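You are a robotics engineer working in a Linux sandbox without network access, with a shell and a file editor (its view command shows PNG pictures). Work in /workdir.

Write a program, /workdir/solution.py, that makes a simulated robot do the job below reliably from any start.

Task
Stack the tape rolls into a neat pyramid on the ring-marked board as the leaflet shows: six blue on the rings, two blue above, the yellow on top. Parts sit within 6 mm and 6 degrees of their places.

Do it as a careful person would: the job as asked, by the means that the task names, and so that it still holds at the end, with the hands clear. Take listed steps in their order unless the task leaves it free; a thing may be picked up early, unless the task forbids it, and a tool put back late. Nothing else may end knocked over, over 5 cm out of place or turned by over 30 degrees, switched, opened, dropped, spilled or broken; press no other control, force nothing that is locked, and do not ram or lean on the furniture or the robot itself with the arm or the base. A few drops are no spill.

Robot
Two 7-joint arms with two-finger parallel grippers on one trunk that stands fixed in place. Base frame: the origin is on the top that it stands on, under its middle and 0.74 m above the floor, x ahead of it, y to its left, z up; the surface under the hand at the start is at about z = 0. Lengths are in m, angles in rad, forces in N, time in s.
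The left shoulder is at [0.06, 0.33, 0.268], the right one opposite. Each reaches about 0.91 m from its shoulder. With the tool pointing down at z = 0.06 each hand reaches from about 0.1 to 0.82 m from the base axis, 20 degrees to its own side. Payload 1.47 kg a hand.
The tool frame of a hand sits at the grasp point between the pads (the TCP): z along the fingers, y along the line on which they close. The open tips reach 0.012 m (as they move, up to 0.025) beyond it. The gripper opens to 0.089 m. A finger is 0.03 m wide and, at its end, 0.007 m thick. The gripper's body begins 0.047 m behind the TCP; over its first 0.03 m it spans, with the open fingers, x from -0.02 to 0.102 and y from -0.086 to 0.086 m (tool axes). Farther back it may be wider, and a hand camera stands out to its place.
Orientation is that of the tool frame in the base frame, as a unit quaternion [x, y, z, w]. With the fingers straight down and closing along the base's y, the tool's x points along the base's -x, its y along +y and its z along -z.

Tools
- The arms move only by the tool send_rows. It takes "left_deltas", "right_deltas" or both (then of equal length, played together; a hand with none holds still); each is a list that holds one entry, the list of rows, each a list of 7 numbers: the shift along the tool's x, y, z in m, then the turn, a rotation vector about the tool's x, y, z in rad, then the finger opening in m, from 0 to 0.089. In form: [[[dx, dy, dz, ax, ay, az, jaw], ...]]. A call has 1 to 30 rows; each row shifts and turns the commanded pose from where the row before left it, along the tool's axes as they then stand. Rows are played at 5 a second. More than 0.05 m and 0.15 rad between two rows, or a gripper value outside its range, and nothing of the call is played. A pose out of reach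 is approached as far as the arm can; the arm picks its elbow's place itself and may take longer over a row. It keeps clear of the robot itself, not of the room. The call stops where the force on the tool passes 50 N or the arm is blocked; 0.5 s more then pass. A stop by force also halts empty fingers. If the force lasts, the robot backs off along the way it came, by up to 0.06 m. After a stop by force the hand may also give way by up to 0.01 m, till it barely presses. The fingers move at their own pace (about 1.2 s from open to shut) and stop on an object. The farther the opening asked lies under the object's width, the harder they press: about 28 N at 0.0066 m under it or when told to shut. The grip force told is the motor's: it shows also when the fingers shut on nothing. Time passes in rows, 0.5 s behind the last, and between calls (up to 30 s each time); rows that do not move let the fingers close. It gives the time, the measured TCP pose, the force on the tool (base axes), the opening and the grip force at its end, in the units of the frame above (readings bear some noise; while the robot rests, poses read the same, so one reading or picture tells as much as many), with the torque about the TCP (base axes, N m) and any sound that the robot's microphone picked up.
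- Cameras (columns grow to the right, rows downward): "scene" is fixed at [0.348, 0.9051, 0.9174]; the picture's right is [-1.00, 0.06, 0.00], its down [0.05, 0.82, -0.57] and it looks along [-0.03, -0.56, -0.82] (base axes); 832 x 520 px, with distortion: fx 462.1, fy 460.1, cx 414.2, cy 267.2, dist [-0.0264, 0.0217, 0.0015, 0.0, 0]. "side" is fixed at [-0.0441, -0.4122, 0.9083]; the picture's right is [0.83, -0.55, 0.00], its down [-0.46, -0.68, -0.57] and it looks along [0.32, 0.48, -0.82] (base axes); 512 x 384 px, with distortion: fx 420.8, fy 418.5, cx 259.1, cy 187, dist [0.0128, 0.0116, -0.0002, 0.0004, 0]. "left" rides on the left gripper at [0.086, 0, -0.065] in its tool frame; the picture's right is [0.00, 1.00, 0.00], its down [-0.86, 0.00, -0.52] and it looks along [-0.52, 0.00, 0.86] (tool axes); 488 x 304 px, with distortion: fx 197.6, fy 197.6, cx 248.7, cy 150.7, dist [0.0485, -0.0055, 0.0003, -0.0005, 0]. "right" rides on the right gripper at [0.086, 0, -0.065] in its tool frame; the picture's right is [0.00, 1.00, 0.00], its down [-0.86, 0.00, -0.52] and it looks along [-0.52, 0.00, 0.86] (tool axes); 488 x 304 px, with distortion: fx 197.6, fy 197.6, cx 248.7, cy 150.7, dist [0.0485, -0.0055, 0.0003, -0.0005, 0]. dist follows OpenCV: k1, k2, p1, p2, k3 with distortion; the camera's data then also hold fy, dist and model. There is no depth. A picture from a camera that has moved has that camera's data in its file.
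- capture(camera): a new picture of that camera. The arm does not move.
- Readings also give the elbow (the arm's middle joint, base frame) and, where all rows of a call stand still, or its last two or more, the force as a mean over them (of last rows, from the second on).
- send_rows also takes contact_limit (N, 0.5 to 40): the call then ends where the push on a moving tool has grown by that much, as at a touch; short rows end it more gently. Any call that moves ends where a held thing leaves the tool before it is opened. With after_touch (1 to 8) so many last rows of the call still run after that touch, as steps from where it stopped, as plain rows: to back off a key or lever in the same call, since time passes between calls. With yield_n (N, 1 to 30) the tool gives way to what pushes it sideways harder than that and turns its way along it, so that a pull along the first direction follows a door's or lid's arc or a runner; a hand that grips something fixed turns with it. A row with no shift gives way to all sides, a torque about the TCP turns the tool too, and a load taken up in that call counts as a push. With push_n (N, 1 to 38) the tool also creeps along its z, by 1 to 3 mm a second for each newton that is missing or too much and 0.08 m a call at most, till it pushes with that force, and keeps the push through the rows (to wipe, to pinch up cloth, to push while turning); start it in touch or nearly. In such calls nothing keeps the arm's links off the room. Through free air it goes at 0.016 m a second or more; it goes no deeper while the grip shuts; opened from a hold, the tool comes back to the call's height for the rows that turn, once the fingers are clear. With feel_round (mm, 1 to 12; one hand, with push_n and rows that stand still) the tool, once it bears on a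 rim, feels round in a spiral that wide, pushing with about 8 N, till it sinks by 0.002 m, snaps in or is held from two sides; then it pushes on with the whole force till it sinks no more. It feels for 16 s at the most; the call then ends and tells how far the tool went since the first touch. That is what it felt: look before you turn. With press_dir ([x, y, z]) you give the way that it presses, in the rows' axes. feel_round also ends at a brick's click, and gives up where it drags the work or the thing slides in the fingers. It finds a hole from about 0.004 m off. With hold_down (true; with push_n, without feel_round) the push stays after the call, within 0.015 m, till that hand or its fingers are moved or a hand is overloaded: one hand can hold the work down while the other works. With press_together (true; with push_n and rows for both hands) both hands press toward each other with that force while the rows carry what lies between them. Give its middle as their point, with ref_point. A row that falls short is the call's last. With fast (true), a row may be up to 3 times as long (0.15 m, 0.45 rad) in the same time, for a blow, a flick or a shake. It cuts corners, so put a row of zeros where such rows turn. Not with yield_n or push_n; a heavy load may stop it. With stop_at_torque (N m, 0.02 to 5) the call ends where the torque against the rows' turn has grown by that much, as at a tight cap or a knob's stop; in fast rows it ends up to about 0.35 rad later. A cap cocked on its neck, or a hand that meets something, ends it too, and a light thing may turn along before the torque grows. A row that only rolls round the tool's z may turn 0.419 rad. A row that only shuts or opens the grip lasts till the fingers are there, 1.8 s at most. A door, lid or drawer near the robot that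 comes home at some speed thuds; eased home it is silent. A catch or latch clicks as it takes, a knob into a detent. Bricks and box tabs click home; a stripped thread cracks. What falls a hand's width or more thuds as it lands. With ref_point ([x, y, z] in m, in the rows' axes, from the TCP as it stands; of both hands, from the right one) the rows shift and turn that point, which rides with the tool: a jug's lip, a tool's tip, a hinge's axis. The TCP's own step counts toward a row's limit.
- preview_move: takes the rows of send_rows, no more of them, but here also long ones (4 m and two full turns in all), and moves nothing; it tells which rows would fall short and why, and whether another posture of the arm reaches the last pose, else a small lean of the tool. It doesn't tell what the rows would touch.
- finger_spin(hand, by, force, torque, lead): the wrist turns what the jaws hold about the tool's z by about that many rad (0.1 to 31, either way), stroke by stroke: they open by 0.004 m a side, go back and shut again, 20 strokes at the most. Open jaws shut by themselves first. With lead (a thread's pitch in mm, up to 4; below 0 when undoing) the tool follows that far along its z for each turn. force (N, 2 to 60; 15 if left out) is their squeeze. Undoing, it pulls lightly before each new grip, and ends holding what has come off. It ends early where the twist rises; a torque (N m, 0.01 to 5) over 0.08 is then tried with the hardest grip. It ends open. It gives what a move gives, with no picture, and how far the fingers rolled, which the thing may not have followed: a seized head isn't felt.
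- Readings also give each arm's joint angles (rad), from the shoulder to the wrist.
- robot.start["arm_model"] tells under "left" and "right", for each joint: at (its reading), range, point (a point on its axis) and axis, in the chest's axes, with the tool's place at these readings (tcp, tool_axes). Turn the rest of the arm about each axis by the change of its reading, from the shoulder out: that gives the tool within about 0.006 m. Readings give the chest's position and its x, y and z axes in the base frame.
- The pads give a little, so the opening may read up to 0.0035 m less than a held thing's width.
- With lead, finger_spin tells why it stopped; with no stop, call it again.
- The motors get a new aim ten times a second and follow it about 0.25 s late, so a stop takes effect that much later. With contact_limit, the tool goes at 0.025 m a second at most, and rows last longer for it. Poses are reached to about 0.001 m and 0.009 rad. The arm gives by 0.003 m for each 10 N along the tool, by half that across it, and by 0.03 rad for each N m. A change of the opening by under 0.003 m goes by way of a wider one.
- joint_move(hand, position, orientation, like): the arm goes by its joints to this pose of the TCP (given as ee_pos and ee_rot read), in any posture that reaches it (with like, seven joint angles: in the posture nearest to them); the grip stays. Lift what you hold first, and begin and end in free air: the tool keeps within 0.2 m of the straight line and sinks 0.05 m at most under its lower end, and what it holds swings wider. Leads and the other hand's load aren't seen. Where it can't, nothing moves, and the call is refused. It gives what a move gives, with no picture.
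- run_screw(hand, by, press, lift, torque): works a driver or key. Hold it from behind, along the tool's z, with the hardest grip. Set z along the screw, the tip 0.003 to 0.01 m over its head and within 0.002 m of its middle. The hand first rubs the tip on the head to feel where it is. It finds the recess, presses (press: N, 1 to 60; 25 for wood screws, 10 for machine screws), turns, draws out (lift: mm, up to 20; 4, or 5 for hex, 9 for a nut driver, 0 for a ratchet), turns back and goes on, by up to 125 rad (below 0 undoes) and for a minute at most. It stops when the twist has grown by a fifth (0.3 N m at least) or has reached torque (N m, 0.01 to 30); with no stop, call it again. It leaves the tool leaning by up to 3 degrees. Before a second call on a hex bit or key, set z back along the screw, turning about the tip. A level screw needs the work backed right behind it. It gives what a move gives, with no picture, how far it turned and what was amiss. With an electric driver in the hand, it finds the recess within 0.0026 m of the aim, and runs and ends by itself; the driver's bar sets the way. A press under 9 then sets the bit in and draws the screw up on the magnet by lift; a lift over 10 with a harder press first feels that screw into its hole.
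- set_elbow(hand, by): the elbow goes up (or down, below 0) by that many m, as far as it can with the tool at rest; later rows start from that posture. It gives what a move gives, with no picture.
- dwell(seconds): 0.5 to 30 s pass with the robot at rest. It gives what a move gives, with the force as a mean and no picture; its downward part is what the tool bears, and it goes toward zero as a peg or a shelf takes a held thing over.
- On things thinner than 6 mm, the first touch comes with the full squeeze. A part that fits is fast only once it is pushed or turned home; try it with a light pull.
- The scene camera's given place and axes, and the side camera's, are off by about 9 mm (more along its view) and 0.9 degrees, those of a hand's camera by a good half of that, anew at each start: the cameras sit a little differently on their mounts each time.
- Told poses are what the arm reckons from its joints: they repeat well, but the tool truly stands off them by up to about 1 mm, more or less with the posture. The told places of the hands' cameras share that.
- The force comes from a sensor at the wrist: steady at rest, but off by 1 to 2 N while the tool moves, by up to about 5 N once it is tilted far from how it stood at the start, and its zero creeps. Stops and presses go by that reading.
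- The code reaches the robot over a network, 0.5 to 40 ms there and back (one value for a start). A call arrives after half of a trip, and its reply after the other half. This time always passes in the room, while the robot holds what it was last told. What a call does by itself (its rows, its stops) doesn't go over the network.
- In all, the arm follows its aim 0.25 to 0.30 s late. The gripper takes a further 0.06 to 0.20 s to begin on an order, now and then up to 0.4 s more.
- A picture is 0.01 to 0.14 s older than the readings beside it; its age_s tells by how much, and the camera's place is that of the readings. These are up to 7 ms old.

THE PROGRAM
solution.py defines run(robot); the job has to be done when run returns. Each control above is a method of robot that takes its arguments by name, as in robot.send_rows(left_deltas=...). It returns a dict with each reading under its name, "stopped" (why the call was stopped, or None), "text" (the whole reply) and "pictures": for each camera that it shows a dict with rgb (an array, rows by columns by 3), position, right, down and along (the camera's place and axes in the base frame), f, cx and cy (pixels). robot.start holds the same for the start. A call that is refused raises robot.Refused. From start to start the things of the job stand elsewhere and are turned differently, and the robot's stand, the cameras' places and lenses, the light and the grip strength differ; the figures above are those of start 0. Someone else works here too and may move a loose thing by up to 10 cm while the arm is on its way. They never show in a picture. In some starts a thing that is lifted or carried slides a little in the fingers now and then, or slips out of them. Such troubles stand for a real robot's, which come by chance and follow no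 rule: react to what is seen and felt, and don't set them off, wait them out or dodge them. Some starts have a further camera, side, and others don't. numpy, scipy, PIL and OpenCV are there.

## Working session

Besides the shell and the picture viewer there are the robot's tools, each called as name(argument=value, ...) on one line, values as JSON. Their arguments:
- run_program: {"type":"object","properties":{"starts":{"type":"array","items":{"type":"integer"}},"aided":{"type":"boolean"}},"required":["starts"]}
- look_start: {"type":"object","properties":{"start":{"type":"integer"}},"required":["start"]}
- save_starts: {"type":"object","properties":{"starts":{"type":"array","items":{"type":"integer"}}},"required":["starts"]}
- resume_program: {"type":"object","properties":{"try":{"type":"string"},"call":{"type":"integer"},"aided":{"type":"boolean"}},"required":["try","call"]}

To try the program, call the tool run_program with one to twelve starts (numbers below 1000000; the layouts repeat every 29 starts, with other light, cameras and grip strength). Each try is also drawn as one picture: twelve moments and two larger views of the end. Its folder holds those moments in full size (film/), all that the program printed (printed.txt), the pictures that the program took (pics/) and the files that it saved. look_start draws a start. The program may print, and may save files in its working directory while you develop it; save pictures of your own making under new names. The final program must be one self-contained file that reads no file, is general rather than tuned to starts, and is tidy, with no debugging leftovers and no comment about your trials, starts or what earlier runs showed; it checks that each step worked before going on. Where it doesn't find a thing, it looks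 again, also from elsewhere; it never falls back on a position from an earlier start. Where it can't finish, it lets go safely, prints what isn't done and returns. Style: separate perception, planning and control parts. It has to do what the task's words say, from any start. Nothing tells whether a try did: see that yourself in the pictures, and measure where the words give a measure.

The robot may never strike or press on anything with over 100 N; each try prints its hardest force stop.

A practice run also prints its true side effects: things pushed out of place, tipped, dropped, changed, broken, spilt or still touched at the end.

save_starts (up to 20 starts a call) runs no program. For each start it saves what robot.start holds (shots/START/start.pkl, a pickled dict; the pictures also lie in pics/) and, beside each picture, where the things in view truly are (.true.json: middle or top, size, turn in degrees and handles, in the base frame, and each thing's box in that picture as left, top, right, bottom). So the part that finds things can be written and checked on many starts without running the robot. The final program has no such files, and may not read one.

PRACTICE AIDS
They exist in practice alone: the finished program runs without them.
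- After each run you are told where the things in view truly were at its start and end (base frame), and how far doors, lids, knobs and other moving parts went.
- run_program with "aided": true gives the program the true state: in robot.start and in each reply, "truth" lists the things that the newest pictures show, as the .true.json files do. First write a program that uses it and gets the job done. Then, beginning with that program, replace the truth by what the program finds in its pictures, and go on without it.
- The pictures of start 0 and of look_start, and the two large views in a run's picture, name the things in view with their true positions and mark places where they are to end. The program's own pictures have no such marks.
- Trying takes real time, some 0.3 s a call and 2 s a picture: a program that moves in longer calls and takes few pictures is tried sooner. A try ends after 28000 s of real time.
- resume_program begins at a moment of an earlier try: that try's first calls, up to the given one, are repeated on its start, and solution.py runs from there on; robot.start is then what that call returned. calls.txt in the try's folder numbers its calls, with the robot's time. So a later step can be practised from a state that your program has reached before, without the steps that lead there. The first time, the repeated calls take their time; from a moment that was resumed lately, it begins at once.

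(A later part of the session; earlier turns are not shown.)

```bash
cd /workdir && ls && wc -l src/*.py && cat build.sh && cat src/a_head.py src/b_see.py
```

```text
__pycache__
build.sh
core.py
ev.py
ev10.py
ev11.py
ev2.py
ev3.py
ev4.py
ev5.py
ev6.py
ev7.pkl
ev7.py
ev7b.py
ev8.py
ev9.py
geo.py
joints.npy
jt.py
leaf1.py
leaf2.py
leaf3.py
mont.py
o1.txt
o2.txt
pics
res.py
runs
see.py
shots
sol_dev_backup.py
solution.py
src
start0
t1.py
t2.py
t2b.py
t3.py
t4.py
t5.py
t6.py
t7.py
t8.py
tr.sh
view
  141 src/a_head.py
  565 src/b_see.py
  522 src/c_plan.py
  115 src/d_ctrl.py
  498 src/e_job.py
   56 src/z_dev.py
 1897 total
#!/bin/bash
cd /workdir
cat src/a_head.py src/b_see.py src/c_plan.py src/d_ctrl.py src/e_job.py > core.py
if [ "$1" = final ]; then cp core.py solution.py; else cat core.py src/z_dev.py > solution.py; fi
python3 -m py_compile solution.py
"""Stack eight blue tape rolls and a yellow one into a pyramid on the ring-marked board.

The rolls are wider than the jaws, so each is held by its wall, one finger inside the core.
The hand cameras are calibrated on the board's rings; they then measure every roll before it is
gripped, again while it is held, and once more after it is set down.

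Parts of this file: dimensions, perception, planning, control, and the job that joins them.
Lengths are in metres and angles in radians, in the robot's base frame.
"""
import itertools
from dataclasses import dataclass, field, replace

import cv2
import numpy as np
from scipy.optimize import least_squares, linear_sum_assignment
from scipy.spatial.transform import Rotation

# ======================================================================================
# Dimensions
# ======================================================================================

UP = np.array([0.0, 0.0, 1.0])

ROLL_RADIUS = 0.048
ROLL_HEIGHT = 0.050
CORE_RADIUS = 0.0405            # where the pale core meets the tape
GRIP_RADIUS = 0.0413            # from a roll's axis to the middle of the jaws on its wall
ROLL_COUNT = {"blue": 8, "yellow": 1}

BOARD_HALF = np.array([0.180, 0.125])
BOARD_TOP = 0.018
RING_RADIUS = 0.050
PITCH = 0.102
RINGS = PITCH * np.array([(along, across) for across in (0.5, -0.5) for along in (-1, 0, 1)])

LEAFLET_HALF_WIDTH = 0.21
LEAFLET_DEPTH = 0.195
LEAFLET_HEIGHT = 0.265
LEAFLET_LEAN = np.radians(30)

SHOULDERS = {"left": np.array([0.06, 0.33]), "right": np.array([0.06, -0.33])}
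SHOULDER_HEIGHT = 0.268
HANDS = tuple(SHOULDERS)


def unit(vector):
    return vector / np.linalg.norm(vector, axis=-1, keepdims=True)


def direction(angle):
    """Level unit vector(s) at the given heading."""
    return np.stack([np.cos(angle), np.sin(angle), np.zeros_like(angle, dtype=float)], axis=-1)


def heading(vector):
    return np.arctan2(vector[..., 1], vector[..., 0])


def wrap(angle):
    return (angle + np.pi) % (2 * np.pi) - np.pi


def at_height(xy, z):
    xy = np.asarray(xy, dtype=float)[..., :2]
    return np.concatenate([xy, np.full_like(xy[..., :1], z)], axis=-1)


def level_distance(a, b):
    return np.linalg.norm(np.asarray(a)[..., :2] - np.asarray(b)[..., :2], axis=-1)


def turn(rotvec):
    return Rotation.from_rotvec(rotvec).as_matrix()


def plane_axes(normal):
    """Two unit vectors that span the plane with this normal; x and y for a level plane."""
    first = np.eye(3)[0] if abs(normal[0]) < 0.8 else np.eye(3)[1]
    first = unit(first - (first @ normal) * normal)
    return first, np.cross(normal, first)


def spokes(axis, count):
    """That many unit vectors, evenly spread around the axis."""
    return direction(np.linspace(0, 2 * np.pi, count, endpoint=False))[:, :2] @ plane_axes(axis)


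@dataclass(eq=False)
class Roll:
    """A tape roll; its axis points from its middle to the face that was seen."""
    colour: str
    centre: np.ndarray
    axis: np.ndarray = field(default_factory=UP.copy)
    error: float = 0.0          # how far off the measurement may be

    @property
    def rim(self):
        return self.centre + self.axis * ROLL_HEIGHT / 2

    @property
    def tilt(self):
        return np.arccos(min(1.0, abs(self.axis[2])))

    @property
    def on_edge(self):
        return self.tilt > np.radians(65)

    @property
    def bottom(self):
        return self.centre[2] - ROLL_HEIGHT / 2 * np.cos(self.tilt) - ROLL_RADIUS * np.sin(self.tilt)

    @property
    def top(self):
        return 2 * self.centre[2] - self.bottom

    def take_over(self, seen):
        self.centre, self.axis, self.error = seen.centre, seen.axis, seen.error


@dataclass
class Placement:
    """Position and heading of a thing that stands on the table."""
    x: float
    y: float
    yaw: float

    @property
    def middle(self):
        return np.array([self.x, self.y, 0.0])

    @property
    def axes(self):
        return np.array([direction(self.yaw), direction(self.yaw + np.pi / 2), UP])

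    def to_base(self, local):
        return self.middle + np.asarray(local) @ self.axes

    def to_local(self, points):
        return (points - self.middle) @ self.axes.T


# ======================================================================================
# Perception
# ======================================================================================

WARMTH_SIGN = {"blue": -1.0, "yellow": 1.0}
LEAST_TINT = {"blue": 0.07, "yellow": 0.17}
BOARD_LEVELS = [BOARD_TOP + (layer + 1) * ROLL_HEIGHT for layer in range(3)]
RIM_LEVELS = [ROLL_HEIGHT, 2 * ROLL_HEIGHT] + BOARD_LEVELS
MOUNT_SPREAD = np.array([0.008, 0.008, 0.008, 0.005, 0.005, 0.009])

# Coloured areas of the leaflet: left, right, bottom, top on its face, and their warmth.
LEAFLET_PATCHES = [(0.06, 0.195, 0.02, 0.115, 1.0), (-0.175, -0.13, 0.05, 0.075, 2.0),
                   (-0.20, -0.105, 0.012, 0.035, -1.0), (-0.075, 0.02, 0.055, 0.085, -1.2),
                   (-0.04, -0.01, 0.087, 0.10, 1.5), (-0.04, 0.025, 0.035, 0.045, 1.0),
                   (-0.19, -0.115, 0.178, 0.212, 1.2), (-0.09, -0.015, 0.17, 0.195, 0.6),
                   (0.015, 0.085, 0.173, 0.19, 0.6), (0.12, 0.185, 0.178, 0.198, -0.8)]


class Camera:
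    """A camera's colour balance, and the turn and shift (in its own axes) from its told place."""

    def __init__(self, picture):
        """The picture should show mostly the grey table."""
        rgb = np.asarray(picture["rgb"], dtype=float).reshape(-1, 3)[::7] + 1
        rgb = rgb[rgb.mean(axis=1) > np.percentile(rgb.mean(axis=1), 25) - 1]
        casts = np.log(rgb[:, 0] / rgb[:, 2])
        likely = np.arange(-0.3, 0.3, 0.01)
        usual = max(likely, key=lambda cast: (np.abs(casts - cast) < 0.04).sum())
        grey = np.median(rgb[np.argsort(np.abs(casts - usual))[:len(rgb) // 5]], axis=0)
        self.gains = (grey.mean() / grey).astype(np.float32)
        self.mount = np.zeros(6)


class View:
    """A picture with its camera's geometry."""

    def __init__(self, picture, camera):
        rgb = np.asarray(picture["rgb"], dtype=np.float32) * camera.gains
        red, blue = rgb[..., 0], rgb[..., 2]
        self.grey = rgb.mean(axis=2)
        self.warmth = (red - blue) / (red + blue + 30)
        self.coolness = blue - red
        self.tape = {"blue": blue - 1.4 * red, "yellow": red - 1.4 * blue}
        self.focal = np.array([picture["f"], picture.get("fy", picture["f"])])
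        self.middle = np.array([picture["cx"], picture["cy"]])
        self.distortion = np.asarray(picture.get("dist", np.zeros(5)), dtype=float)
        self.told_position = np.asarray(picture["position"], dtype=float)
        self.told_axes = np.column_stack([picture[key] for key in ("right", "down", "along")])
        self.set_mount(camera.mount)

    def mounted(self, mount):
        return self.told_position + self.told_axes @ mount[3:], self.told_axes @ turn(mount[:3])

    def set_mount(self, mount):
        self.position, self.axes = self.mounted(mount)

    def rays(self, points):
        """Directions to the points, in the camera's axes."""
        return unit((points - self.position) @ self.axes)

    def pixel_rays(self, pixels):
        """Directions through the pixels, in the camera's axes."""
        bent = (pixels.reshape(-1, 1, 2) - self.middle) / self.focal
        return unit(at_height(cv2.undistortPoints(bent, np.eye(3), self.distortion)[:, 0], 1.0))

    def project(self, points):
        """Pixels of the points, and which of them lie in the picture."""
        local = (points - self.position) @ self.axes
        depth = np.maximum(local[..., 2], 1e-3)
        x, y = local[..., 0] / depth, local[..., 1] / depth
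        k1, k2, p1, p2, k3 = self.distortion
        r2 = np.minimum(x * x + y * y, 4.0)
        gain = 1 + r2 * (k1 + r2 * (k2 + r2 * k3))
        pixels = np.stack([x * gain + 2 * p1 * x * y + p2 * (r2 + 2 * x * x),
                           y * gain + 2 * p2 * x * y + p1 * (r2 + 2 * y * y)], axis=-1)
        pixels = pixels * self.focal + self.middle
        height, width = self.grey.shape
        inside = ((r2 < 4.0) & (local[..., 2] > 0.01) & (pixels >= 1).all(axis=-1)
                  & (pixels[..., 0] <= width - 2) & (pixels[..., 1] <= height - 2))
        return pixels, inside

    def sample(self, image, points):
        """Values of an image at a 2-D array of points; NaN outside the picture."""
        pixels, inside = self.project(points)
        pixels = np.where(inside[..., None], pixels, 0).astype(np.float32)
        values = cv2.remap(image, pixels[..., 0], pixels[..., 1], cv2.INTER_CUBIC)
        return np.where(inside, values, np.nan)

    def resolution(self, points, normals):
        """Pixels by which an edge through each point shifts for a metre along its normal."""
        tangents = np.cross(normals, plane_normal(normals))
        here = self.project(points)[0]
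        across = self.project(points + 1e-4 * normals)[0] - here
        along = unit(self.project(points + 1e-4 * tangents)[0] - here + 1e-12)
        return np.abs(across[:, 0] * along[:, 1] - across[:, 1] * along[:, 0]) / 1e-4


def plane_normal(directions):
    """Normal of the plane in which all these directions lie."""
    return np.linalg.svd(directions.T @ directions)[0][:, 2]


def level_grid(origin, half, step):
    first, second = plane_axes(UP)
    ticks = np.arange(-round(half / step), round(half / step) + 1) * step
    return origin + ticks[None, :, None] * first + ticks[:, None, None] * second


def contrast_votes(image, high, low, full):
    """Per pixel, the share of offset pairs at which `high` exceeds `low` by `full`."""
    high, low = np.rint(high).astype(int), np.rint(low).astype(int)
    pad = max(np.abs(high).max(), np.abs(low).max())
    padded = np.pad(image.astype(np.float32) / full, pad, constant_values=np.nan)
    rows, columns = image.shape

    def shifted(offset):
        return padded[pad + offset[1]:, pad + offset[0]:][:rows, :columns]

    votes = np.zeros(image.shape, dtype=np.float32)
    for a, b in zip(high, low):
        votes += np.fmin(np.fmax(shifted(a) - shifted(b), 0), 1)
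    return votes / len(high)


def peaks(score, least, spacing):
    """Indices of the local maxima over a least value, the best first."""
    tops = np.argwhere((score >= cv2.dilate(score, np.ones((spacing, spacing)))) & (score > least))
    kept = []
    for top in sorted(map(tuple, tops), key=lambda index: -score[index]):
        if all(np.abs(np.subtract(top, other)).max() > spacing // 2 for other in kept):
            kept.append(top)
    return kept


@dataclass
class Edges:
    """Edge points found in a view: their rays, sharpness in pixels a metre, and sample numbers."""
    rays: np.ndarray
    resolution: np.ndarray
    index: np.ndarray

    def on_plane(self, position, axes, origin, normal):
        rays = self.rays @ axes.T
        return position + rays * (((origin - position) @ normal) / (rays @ normal))[:, None]


def trace(view, points, normals, reach, response, least):
    """Search along each normal for the peak of response(sampler), to a fraction of a pixel.

    sampler(image, shift) reads the image along the normals, shifted by that many pixels.
    """
    resolution = np.maximum(view.resolution(points, normals), 100.0)
    span = np.maximum(reach, 1.5 / resolution)
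    steps = np.linspace(-1, 1, 33)
    offsets = span[:, None] * steps

    def sampler(image, shift):
        along = offsets + (shift(resolution) / resolution)[:, None]
        return view.sample(image, points[:, None] + along[..., None] * normals[:, None])

    profile = response(sampler)
    seen = np.isfinite(profile).all(axis=1)
    profile = np.nan_to_num(profile)
    best = profile.argmax(axis=1)
    strength = profile.max(axis=1)
    index = np.flatnonzero(seen & (strength > least) & (best > 0) & (best < len(steps) - 1))
    near = np.abs(offsets - offsets[np.arange(len(best)), best][:, None]) * resolution[:, None] < 2
    weights = np.maximum(profile - 0.7 * strength[:, None], 0) * near
    found = (weights * offsets).sum(axis=1)[index] / weights.sum(axis=1)[index]
    hits = points[index] + found[:, None] * normals[index]
    return Edges(view.rays(hits), resolution[index], index), seen


def step_response(view, image):
    """Response to a rise of this image along the normal, relative to the brightness there."""
    def response(sampler):
        def either_side(image):
            return [sampler(image, lambda r, side=side: side * np.maximum(1.0, 0.0007 * r))
                    for side in (-1, 1)]
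        before, after = either_side(image)
        return (after - before) / (2 * np.mean(either_side(view.grey), axis=(0, 2))[:, None] + 30)
    return response


def rim_response(view, colour):
    """Response to the step from the untinted core to the tape."""
    def response(sampler):
        tint = WARMTH_SIGN[colour] * sampler(view.warmth, lambda r: -np.maximum(2.0, 0.0012 * r))
        untinted = np.clip((LEAST_TINT[colour] + 0.1 - tint) / 0.06, 0.2, 1)
        return untinted * step_response(view, view.tape[colour])(sampler)
    return response


def line_response(view):
    """Response to a thin dark line on wood."""
    def response(sampler):
        def across(image):
            return [sampler(image, lambda r, side=side: side * np.maximum(1.6, 0.0015 * r))
                    for side in (-1, 0, 1)]
        before, line, after = across(view.grey)
        warm_before, _, warm_after = across(view.warmth)
        sides = (before + after) / 2
        on_wood = (np.minimum(warm_before, warm_after) > 0.08) & (abs(before - after) < 0.3 * sides)
        return (sides - line) / (sides + 10) * on_wood
    return response


# ---- rolls ---------------------------------------------------------------------------

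RIM_SAMPLES = 90
ANY_WAY = np.eye(3)
LEVEL = np.eye(3)[:2]


@dataclass
class RimFit:
    roll: Roll
    support: float              # share of the rim at which an edge lies on the fitted circle


def fit_rim(view, guess, shifts, tilts=(), reaches=(0.005, 0.003, 0.002)):
    """Fit the circle between core and tape; it may shift and tilt in the given directions."""
    rim, axis = guess.rim, guess.axis
    tilts = np.reshape(tilts, (-1, 3))
    for reach in reaches:
< truncated lines 425-466 >
        return None
    rim = loose.roll.rim
    on_board = (np.abs(board.to_local(rim)[:2]) < BOARD_HALF).all()
    doubt = 0.07 * np.linalg.norm(rim - view.position)
    level = min(RIM_LEVELS, key=lambda z: abs(z - rim[2]) + doubt * ((z in BOARD_LEVELS) != on_board))
    if abs(level - rim[2]) > 0.004 + 0.025 * (view.position[2] - level):
        return None
    sight = rim - view.position
    rim = rim + sight * (level - rim[2]) / sight[2]
    return fit_rim(view, Roll(guess.colour, rim - UP * ROLL_HEIGHT / 2), LEVEL, reaches=(0.002,))


def distinct(fits):
    """The best supported of the fits that would fill the same room."""
    kept = []
    for fit in sorted(fits, key=lambda fit: -fit.support):
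        if all(np.linalg.norm(fit.roll.centre - other.roll.centre) > 0.042 for other in kept):
            kept.append(fit)
    return kept


def find_flat_rolls(view, board):
    """The rolls in sight that lie flat on the table, on the board or on other rolls."""
    ahead = 0.6 * unit(at_height(view.axes[:, 2], 0))
    fits = []
    for level in RIM_LEVELS:
        drop = view.position[2] - level
        origin, half = at_height(view.position + drop * ahead, level), min(0.55, 2 * drop)
        if level in BOARD_LEVELS:
            origin, half = board.to_base(UP * level), 0.27
        if drop < 0.04:
            continue
        for colour in ROLL_COUNT:
            for guess in flat_guesses(view, colour, origin, half):
                fit = flat_roll(view, guess, board)
                if fit and fit.support > 0.6:
                    fits.append(fit)
    return [fit.roll for fit in distinct(fits)]


def core_outlines(view, colour):
    """Yields the pixels around each pale patch that tape of this colour encloses."""
    for strictness in (1.0, 1.7, 2.5):
        tape = WARMTH_SIGN[colour] * view.warmth > strictness * LEAST_TINT[colour]
        contours, links = cv2.findContours(tape.astype(np.uint8), cv2.RETR_CCOMP, cv2.CHAIN_APPROX_NONE)
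        for index, contour in enumerate(contours):
            if links[0, index, 3] >= 0 and len(contour) > 60:
                yield contour


def rolls_behind(view, colour, outline):
    """The two rolls, leaning opposite ways, whose cores would show with this outline."""
    x, y, z = view.pixel_rays(outline).T
    terms = np.c_[x * x, y * y, z * z, 2 * x * y, 2 * x * z, 2 * y * z]
    cone = np.linalg.svd(terms, full_matrices=False)[2][-1][[[0, 3, 4], [3, 1, 5], [4, 5, 2]]]
    (low, middle, high), vectors = np.linalg.eigh(-np.sign(np.linalg.det(cone)) * cone)
    if not low < 0 < middle:
        return []
    sight, _, sideways = (view.axes @ vectors).T
    sight = sight * np.sign(vectors[2, 0]) * np.sqrt((middle - low) / (high - low))
    sideways = sideways * np.sqrt((high - middle) / (high - low))
    rolls = []
    for lean in (sideways, -sideways):
        rim = view.position + CORE_RADIUS * (high * sight + low * lean) / np.sqrt(-low * high)
        rolls.append(Roll(colour, rim + (sight + lean) * ROLL_HEIGHT / 2, -(sight + lean)))
    return rolls


def tape_cover(view, roll):
    """Pixels of the tape's colour within the roll's silhouette, less the other pixels there."""
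    edge = roll.centre + ROLL_RADIUS * spokes(roll.axis, 36)
    pixels, _ = view.project(np.vstack([edge + side * roll.axis * ROLL_HEIGHT / 2 for side in (-1, 1)]))
    silhouette = cv2.fillConvexPoly(np.zeros(view.grey.shape, np.uint8),
                                    cv2.convexHull(np.rint(pixels).astype(np.int32)), 1)
    tint = WARMTH_SIGN[roll.colour] * view.warmth[silhouette > 0]
    return np.clip(tint / (1.5 * LEAST_TINT[roll.colour]) - 1, -1, 1).sum()


def find_tilted_rolls(view):
    """The rolls near the camera that lean on something or stand on their edge."""
    fits = []
    for colour in ROLL_COUNT:
        for outline in core_outlines(view, colour):
            guess = max(rolls_behind(view, colour, outline), default=None,
                        key=lambda roll: tape_cover(view, roll))
            if guess is None or np.linalg.norm(guess.rim - view.position) > 0.42:
                continue
            fit = fit_rim(view, guess, ANY_WAY, plane_axes(guess.axis))
            if (fit and fit.support > 0.7 and fit.roll.tilt > np.radians(6)
                    and -0.015 < fit.roll.bottom < BOARD_LEVELS[1] + 0.01):
                fits.append(fit)
    return [replace(fit.roll, error=4 * fit.roll.error) for fit in distinct(fits)]


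def find_any_rolls(view, board):
    flat = find_flat_rolls(view, board)
    return flat + [roll for roll in find_tilted_rolls(view)
                   if all(np.linalg.norm(roll.rim - other.rim) > 0.04 for other in flat)]


def find_roll_again(view, roll, board):
    """The roll as this near view shows it; None if it isn't there."""
    fit = flat_roll(view, Roll(roll.colour, roll.rim - UP * ROLL_HEIGHT / 2), board)
    if fit and fit.support > (0.5 if roll.tilt == 0 else 0.8):
        return fit.roll
    return next((seen for seen in find_tilted_rolls(view) if seen.colour == roll.colour
                 and np.linalg.norm(seen.rim - roll.rim) < 0.04), None)


def find_held_roll(view, expected, tcp, axes):
    """The held roll in the tool frame. The pads centre its wall, but it may slide along them."""
    colour = expected.colour
    centres = at_height(expected.centre, 0) + np.arange(-0.001, 0.042, 0.001)[:, None] * UP
    outward = spokes(UP, RIM_SAMPLES)
    rims = centres[:, None] - UP * ROLL_HEIGHT / 2
    core, tape = (tcp + (rims + (CORE_RADIUS + side * 0.0012) * outward) @ axes.T for side in (-1, 1))
    rise = view.sample(view.tape[colour], tape) - view.sample(view.tape[colour], core)
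    rise = np.clip(rise / (0.3 * view.sample(view.grey, core) + 5), 0, 1)
    untinted = WARMTH_SIGN[colour] * view.sample(view.warmth, core) < LEAST_TINT[colour]
    votes = np.convolve(np.nansum(untinted * rise, axis=1) / RIM_SAMPLES, [0.25, 0.5, 0.25], "same")
    return replace(expected, centre=centres[votes.argmax()]) if votes.max() > 0.14 else None


# ---- board ---------------------------------------------------------------------------

def ring_samples():
    """Points and outward normals of the rings in the board's frame, away from where they meet."""
    angles = np.radians([quarter + part for quarter in (0, 90, 180, 270)
                         for part in range(21, 70, 6)])
    centres = np.repeat(at_height(RINGS, BOARD_TOP), len(angles), axis=0)
    normals = np.tile(direction(angles), (len(RINGS), 1))
    return centres + RING_RADIUS * normals, normals


def outline_samples(spacing):
    """Points and outward normals of the board's upper edge in the board's frame."""
    points, normals = [], []
    for axis, side in itertools.product((0, 1), (-1, 1)):
        half = BOARD_HALF[1 - axis] - 0.012
        for along in np.linspace(-half, half, round(2 * half / spacing)):
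            normals.append(side * np.eye(3)[axis])
            points.append(normals[-1] * BOARD_HALF[axis] + along * np.eye(3)[1 - axis])
    return at_height(points, BOARD_TOP), np.array(normals)


class BoardEdges:
    """The ring lines and the outline of the board, as found in one view near a guess.

    An edge counts as found to within a pixel, but to no better than the slack.
    """

    def __init__(self, view, board, reach, slack=0.0008):
        self.view = view
        kinds = [(ring_samples(), line_response(view), 0.12, 1.0),
                 (outline_samples(0.01), step_response(view, view.coolness), 0.06, 0.5)]
        rays, weights, points, normals = [], [], [], []
        for (local, outward), response, least, weight in kinds:
            edges, _ = trace(view, board.to_base(local), outward @ board.axes, reach,
                             response, least)
            rays.append(edges.rays)
            weights.append(weight * np.minimum(edges.resolution, 1 / slack))
            points.append(local[edges.index])
            normals.append(outward[edges.index])
        self.edges = Edges(*map(np.concatenate, (rays, weights, points)))
        self.points, self.normals = np.concatenate(points), np.concatenate(normals)
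        self.on_ring = np.arange(len(self.points)) < len(points[0])

    def misfit(self, board, mount=None):
        """Distance of each edge point from the board's model, in weighted pixels."""
        camera = (self.view.position, self.view.axes) if mount is None else self.view.mounted(mount)
        hits = board.to_local(self.edges.on_plane(*camera, UP * BOARD_TOP, UP))
        straight = ((hits - self.points) * self.normals).sum(axis=1)
        curved = level_distance(hits, self.points - RING_RADIUS * self.normals) - RING_RADIUS
        return np.where(self.on_ring, curved, straight) * self.edges.resolution


@dataclass
class BoardFit:
    board: Placement
    support: int                # edge points that lie on the fitted model
    ring_support: int
    spread: float               # how far a ring may be off, as far as the edges hold it


def fit_board(views, board, reaches=(0.006, 0.003), slack=0.0008):
    """Refine the board's placement in these views; None if too little of it shows."""
    for reach in reaches:
        traced = [BoardEdges(view, board, reach, slack) for view in views]
        if sum(len(edges.points) for edges in traced) < 15:
            return None
        start = np.array([board.x, board.y, board.yaw])
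        scale = np.array([1.0, 1.0, 1 / PITCH])

        def misfit(change):
            moved = Placement(*(start + change * scale))
            return np.concatenate([edges.misfit(moved) for edges in traced] + [20 * change])

        solved = least_squares(misfit, np.zeros(3), loss="cauchy", x_scale=1e-3, max_nfev=20)
        board = Placement(*(start + solved.x * scale))
    close = np.abs(solved.fun[:-3]) < 1.0
    slopes = solved.jac[:-3][close]
    weakest = np.linalg.eigvalsh(slopes.T @ slopes)[0]
    on_ring = np.concatenate([edges.on_ring for edges in traced])
    return BoardFit(board, close.sum(), (close & on_ring).sum(), 1 / np.sqrt(max(weakest, 1.0)))


def ring_votes(view, grid, step):
    """Per point of a grid on the board's plane, the share of a ring around it that is a dark line."""
    brush = np.ones((7, 7))
    filled = cv2.morphologyEx(view.grey, cv2.MORPH_CLOSE, brush)
    on_wood = cv2.morphologyEx(view.warmth, cv2.MORPH_CLOSE, brush) > 0.08
    dark = np.clip((filled - view.grey) / (filled + 10) / 0.15 - 0.6, 0, 1) * on_wood
    lines = np.nan_to_num(view.sample(cv2.dilate(dark, np.ones((3, 3))), grid)).astype(np.float32)
    radii = level_distance(level_grid(np.zeros(3), RING_RADIUS + step, step), np.zeros(2))
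    ring, inner = (np.abs(radii - radius) < 0.6 * step for radius in (RING_RADIUS, 0.7 * RING_RADIUS))
    return cv2.dilate(cv2.filter2D(lines, -1, ring / ring.sum() - inner / inner.sum()), np.ones((2, 2)))


def find_board(view, around, half):
    """Search a square for the board's warm outline and its rings; the fit with the best support."""
    step = 0.005
    grid = level_grid(at_height(around, BOARD_TOP), half + BOARD_HALF[0], step)
    image = view.sample(view.warmth, grid)
    rings = ring_votes(view, grid, step)
    points, normals = outline_samples(0.03)
    guesses = []
    for yaw in np.radians(np.arange(0, 180, 3)):
        axes = Placement(0, 0, yaw).axes
        inside, outside = (((points + side * 0.008 * normals) @ axes)[:, :2] / step
                           for side in (-1, 1))
        votes = cv2.blur(contrast_votes(image, inside, outside, 0.15), (3, 3))
        for column, row in np.rint(RINGS @ axes[:2, :2] / step).astype(int):
            votes += np.roll(rings, (-row, -column), axis=(0, 1)) / len(RINGS)
        best = np.unravel_index(votes.argmax(), votes.shape)
        guesses.append((votes[best], Placement(*grid[best][:2], yaw)))
    chosen = []
    for votes, guess in sorted(guesses, key=lambda entry: -entry[0]):
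        if votes > 0.25 and all(abs(np.sin(guess.yaw - other.yaw)) > 0.3 for other in chosen):
            chosen.append(guess)
    fits = [fit_board([view], guess, (0.012, 0.008, 0.007), 0.004) for guess in chosen[:3]]
    return max(filter(None, fits), key=lambda fit: fit.support, default=None)


def solve_mount(views, board, expected, reaches):
    """One mount for all views and one placement of the board that agree with the traced edges.

    Also tells for each view how many points of the rings agree.
    """
    mount = expected
    for reach in reaches:
        traced = [BoardEdges(view, board, reach) for view in views]

        def misfit(values):
            moved = Placement(*values[6:])
            return np.concatenate([edges.misfit(moved, values[:6]) for edges in traced]
                                  + [0.7 * (values[:6] - expected) / MOUNT_SPREAD])

        solved = least_squares(misfit, np.r_[mount, board.x, board.y, board.yaw], x_scale=1e-3,
                               loss="soft_l1" if reach > 0.005 else "cauchy", max_nfev=30)
        mount, board = solved.x[:6], Placement(*solved.x[6:])
        for view in views:
            view.set_mount(mount)
    agreeing = [(np.abs(edges.misfit(board))[edges.on_ring] < 1.2).sum() for edges in traced]
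    return mount, board, agreeing


# ---- leaflet -------------------------------------------------------------------------

def find_leaflet(view, around, half):
    """(likeness, placement) of the leaflet; the placement is the middle of its lower edge, with
    x pointing behind it."""
    step = 0.01
    across = np.arange(-LEAFLET_HALF_WIDTH, LEAFLET_HALF_WIDTH + step / 2, step)
    upward = np.arange(0.0, 0.23, step)
    template = np.zeros((len(upward), len(across)), dtype=np.float32)
    for left, right, bottom, top, warmth in LEAFLET_PATCHES:
        template[np.ix_((upward >= bottom) & (upward <= top),
                        (across >= left) & (across <= right))] = warmth
    template = cv2.GaussianBlur(template, (0, 0), 0.6)
    warmth = cv2.GaussianBlur(view.warmth, (0, 0), 1.5)
    strip = np.arange(-half - LEAFLET_HALF_WIDTH, half + LEAFLET_HALF_WIDTH + step / 2, step)
    face = (upward[:, None, None] * np.array([np.sin(LEAFLET_LEAN), 0, np.cos(LEAFLET_LEAN)])
            - strip[None, :, None] * np.eye(3)[1])
    best = (0.0, None)
    for yaw, behind in itertools.product(np.radians(np.arange(-30, 31, 3)),
                                         np.arange(-half, half, step)):
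        frame = Placement(*(at_height(around, 0) + behind * direction(yaw))[:2], yaw)
        image = view.sample(warmth, frame.to_base(face))
        if np.isfinite(image).sum() < 0.5 * template.size:
            continue
        image = np.clip(np.nan_to_num(image - np.nanmedian(image)), -0.3, 0.3).astype(np.float32)
        likeness = cv2.matchTemplate(image, template, cv2.TM_CCOEFF_NORMED)[0]
        if likeness.max() > best[0]:
            shift = strip[likeness.argmax()] + LEAFLET_HALF_WIDTH
            best = (likeness.max(), Placement(*frame.to_base([0, -shift, 0])[:2], yaw))
    return best
```

```bash
cd /workdir && sed -n 205,265p src/b_see.py && cat src/d_ctrl.py src/z_dev.py
```

```text
    return response


# ---- rolls ---------------------------------------------------------------------------

RIM_SAMPLES = 90
ANY_WAY = np.eye(3)
LEVEL = np.eye(3)[:2]


@dataclass
class RimFit:
    roll: Roll
    support: float              # share of the rim at which an edge lies on the fitted circle


def fit_rim(view, guess, shifts, tilts=(), reaches=(0.005, 0.003, 0.002)):
    """Fit the circle between core and tape; it may shift and tilt in the given directions."""
    rim, axis = guess.rim, guess.axis
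    tilts = np.reshape(tilts, (-1, 3))
    for reach in reaches:
        outward = spokes(axis, RIM_SAMPLES)
        edges, _ = trace(view, rim + CORE_RADIUS * outward, outward, reach,
                         rim_response(view, guess.colour), 0.05)
        if len(edges.index) < 0.2 * RIM_SAMPLES:
            return None

        def moved(change):
            shift, tilt = np.split(change, [len(shifts)])
            return rim + shift @ shifts, unit(axis + tilt @ tilts / ROLL_RADIUS)

        def misfit(change):
            centre, normal = moved(change)
            hits = edges.on_plane(view.position, view.axes, centre, normal)
            return (np.linalg.norm(hits - centre, axis=1) - CORE_RADIUS) * edges.resolution

        solved = least_squares(misfit, np.zeros(len(shifts) + len(tilts)), loss="cauchy",
                               f_scale=0.7, x_scale=1e-3, max_nfev=20)
        rim, axis = moved(solved.x)
    close = np.abs(solved.fun) < np.maximum(0.8, 0.0005 * edges.resolution)
    tape = view.sample(view.warmth, rim + (CORE_RADIUS + 0.004) * outward[None, edges.index])[0]
    tinted = WARMTH_SIGN[guess.colour] * tape[close] > LEAST_TINT[guess.colour]
    if tinted.sum() <= close.sum() / 3 or (view.position - rim) @ axis < 0.01:
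        return None
    error = 0.7 / np.median(edges.resolution)
    roll = Roll(guess.colour, rim - axis * ROLL_HEIGHT / 2, axis, error)
    return RimFit(roll, close.sum() / RIM_SAMPLES)


def flat_guesses(view, colour, origin, half):
    """Flat rolls at the places of a level square where tape surrounds a paler core."""
    step = 0.002
    grid = level_grid(origin, half, step)
    image = WARMTH_SIGN[colour] * view.sample(view.warmth, grid)
    outward = spokes(UP, 24)[:, :2] / step
    votes = contrast_votes(image, outward * 0.0445, outward * 0.036, 0.12)
    return [Roll(colour, grid[index] - UP * ROLL_HEIGHT / 2) for index in peaks(votes, 0.55, 21)]


def flat_roll(view, guess, board):
    """The fit of a roll that lies flat near the guess, on one of the levels that can bear it."""
# ======================================================================================
# Control
# ======================================================================================

ROW_LIMIT = 30
FREE_STEP = 0.032               # of path length in a row
CARRY_STEP = 0.024
FINE_STEP = 0.01
TOUCH_FORCE = 4.0
WALL_OPENING = (0.007, 0.019)   # what the jaws read on a roll's wall
WRIST_SENSE = {"left": 1.0, "right": -1.0}


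class Mishap(Exception):
    """A step didn't work; the job looks and plans anew."""


class Dropped(Mishap):
    """The roll has left the fingers."""


class Arm:
    """Moves one hand along paths of poses and keeps its readings."""

    def __init__(self, robot, hand):
        self.robot = robot
        self.hand = hand
        self.read(robot.start)
        self.aim = self.pose
        self.jaw = OPEN_JAW
        self.held = None        # the roll in the fingers, in the tool frame

    def read(self, reply):
        axes = Rotation.from_quat(reply[f"{self.hand}_ee_rot"]).as_matrix()
        self.joints = reply[f"{self.hand}_joint angles"]
        wound = np.pi + WRIST_SENSE[self.hand] * self.joints[-1]
        self.pose = make_pose(self.hand, np.array(reply[f"{self.hand}_ee_pos"]), axes, wound)
        self.opening = reply[f"{self.hand}_opening"]

    def rows(self, poses):
        poses = np.vstack([self.aim, poses])
        axes = tool_axes(poses)
        shifts = np.einsum("nij,ni->nj", axes[:-1], np.diff(poses[:, :3], axis=0))
        turns = Rotation.from_matrix(axes[:-1].transpose(0, 2, 1) @ axes[1:]).as_rotvec()
        return {f"{self.hand}_deltas": [np.c_[shifts, turns, np.full(len(shifts), self.jaw)].tolist()]}

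    def can_follow(self, path):
        count = int(np.clip(effort(path).sum() / 0.04, 2, ROW_LIMIT))
        poses = resampled(path, np.linspace(0, 1, count + 1)[1:])
        return "fall short" not in self.robot.preview_move(**self.rows(poses))["text"]

    def send(self, poses, **options):
        """Play one call; True if it ran to its end."""
        reply = self.robot.send_rows(**self.rows(poses), **options)
        self.read(reply)
        on_course = not reply["stopped"] and gap(self.pose, poses[-1]) < 0.005
        self.aim = 0.75 * poses[-1] + 0.25 * self.pose if on_course else self.pose
        if self.held is not None and self.jaw == 0 and self.opening < WALL_OPENING[0]:
            raise Dropped("the roll slipped out of the fingers")
        return not reply["stopped"]

    def follow(self, path):
        """Go along a path through free air, starting and stopping softly."""
        path = np.vstack([self.aim, path[1:]])
        step = FREE_STEP if self.held is None else CARRY_STEP
        length = effort(path).sum()
        calls = int(length / (step * (ROW_LIMIT - 5))) + 1
        count = int(np.ceil(length / calls / step)) + 3
        pace = np.minimum(np.minimum(np.arange(1, count + 1), np.arange(count, -1, -1)[1:] + 1), 3)
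        shares = np.r_[np.cumsum(pace) / pace.sum(), 1.0]
        for call in range(calls):
            if not self.send(resampled(path, (call + shares) / calls)):
                self.send(self.aim[None])
                raise Mishap(f"the {self.hand} arm was stopped on its way")
        if level_distance(self.pose, path[-1]) > 0.02:
            raise Mishap(f"the {self.hand} arm fell short")

    def move(self, pose):
        self.follow(np.array([self.aim, pose]))

    def feel_toward(self, pose):
        """Go slowly and straight; True if the hand or its roll touched something on the way."""
        count = int(np.clip(np.ceil(gap(self.aim, pose) / FINE_STEP), 1, ROW_LIMIT))
        return not self.send(np.linspace(self.aim, pose, count + 1)[1:], contact_limit=TOUCH_FORCE)

    def wound_up(self):
        """Whether the shoulder has turned so far that it may not follow the next rows."""
        return abs(self.joints[0]) > 2.75

    def raise_elbow(self):
        """Return to the plain posture if the elbow has swung aside; the hand needs free air."""
        if abs(self.joints[2]) < 0.6:
            return
        sense = WRIST_SENSE[self.hand]
        plain = [-sense * outward(self.hand, self.pose), -0.3, 0.0, 2.2, 0.0, 1.3,
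                 sense * (winding(self.hand, self.pose) - np.pi)]
        quaternion = Rotation.from_matrix(tool_axes(self.pose)).as_quat()
        try:
            self.read(self.robot.set_elbow(hand=self.hand, by=0.3))
            self.read(self.robot.joint_move(hand=self.hand, position=self.pose[:3].tolist(),
                                            orientation=quaternion.tolist(),
                                            like=[float(angle) for angle in plain]))
        except self.robot.Refused as refusal:
            print(f"The {self.hand} arm keeps its posture: {refusal}")
        self.aim = self.pose

    def set_jaw(self, opening):
        self.jaw = opening
        self.send(np.array([self.aim] * 2))

    def to_base(self, roll):
        axes = tool_axes(self.pose)
        return replace(roll, centre=self.pose[:3] + axes @ roll.centre, axis=axes @ roll.axis)




# ---------------------------------------------------------------- development wrapper
_run = run
def run(robot):
    import pickle, builtins, time, traceback
    np.set_printoptions(precision=4, suppress=True, linewidth=200)
    trace_file = open('trace.txt', 'w')
    log = {'calls': [], 'mounts': {}, 'start': robot.start['pictures'], 'held': []}
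    state = {'n': 0, 't': 0}
    def tr(*a):
        builtins.print(f"[{state['n']} {state['t']}]", *a, file=trace_file, flush=True)
    def pr(*a):
        if not str(a[0]).startswith('Set down'): builtins.print(f"[{state['n']} {state['t']}]", *a)
        tr('PRINT', *a)
    globals()['print'] = pr
    class Spy:
        Refused = robot.Refused
        start = robot.start
        def __getattr__(self, name):
            def call(**k):
                r = getattr(robot, name)(**k)
                state['n'] += 1; state['t'] = r.get('t', state['t'])
                if name == 'capture':
                    log['calls'].append((state['n'], k['camera'], r['pictures'][k['camera']], r.get('truth')))
                    tr('capture', k['camera'], len(log['calls']) - 1)
                elif name == 'preview_move':
                    if 'fall short' in r['text']: tr('preview', r['text'])
                elif name in ('joint_move', 'set_elbow'):
                    h = k['hand']; tr(name, h, r[h + '_ee_pos'], r[h + '_joint angles'], r['stopped'] or '')
                elif name == 'send_rows':
                    h = 'left' if 'left_deltas' in k else 'right'
                    tr(h, len(k[h + '_deltas'][0]), r[h + '_ee_pos'], r[h + '_opening'], r[h + '_wrist_force'], r[h + '_joint angles'], r['stopped'] or '',
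                       [l for l in r['text'].split('\n') if not l.startswith(('left_', 'right_', 'chest', 't:', 'stopped', 'left joints', 'right joints'))] or '')
                return r
            return call
    def wrap_method(name, after):
        old = getattr(Job, name)
        def new(self, *a, **k):
            tr('>>', name, *[x for x in a if isinstance(x, (str, Move))])
            r = old(self, *a, **k); after(self, *a); return r
        setattr(Job, name, new)
    def show(self, *a):
        tr('world', self.world.board, self.world.leaflet, {k: c.mount for k, c in self.cameras.items() if k in HANDS}, [(r.colour[0], r.centre) for r in self.world.rolls])
        log['mounts'] = {k: c.mount for k, c in self.cameras.items()}; log['board'] = vars(self.world.board)
    for name in ('find_furnishings', 'calibrate', 'take_stock', 'check_stack', 'search', 'after_drop', 'confirm_board'):
        wrap_method(name, show)
    wrap_method('carry_out', lambda *a: None)
    wrap_method('measure_held', lambda self, arm, *a: (tr('held', arm.held.centre, arm.held.axis), log['held'].append((len(log['calls']) - 1, arm.held.colour, arm.held.centre, arm.held.axis, arm.pose))))
    try:
        _run(Spy())
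    except Exception:
        tr(traceback.format_exc()); raise
    finally:
        tr('cpu', time.process_time())
        pickle.dump(log, open('log.pkl', 'wb'))
```

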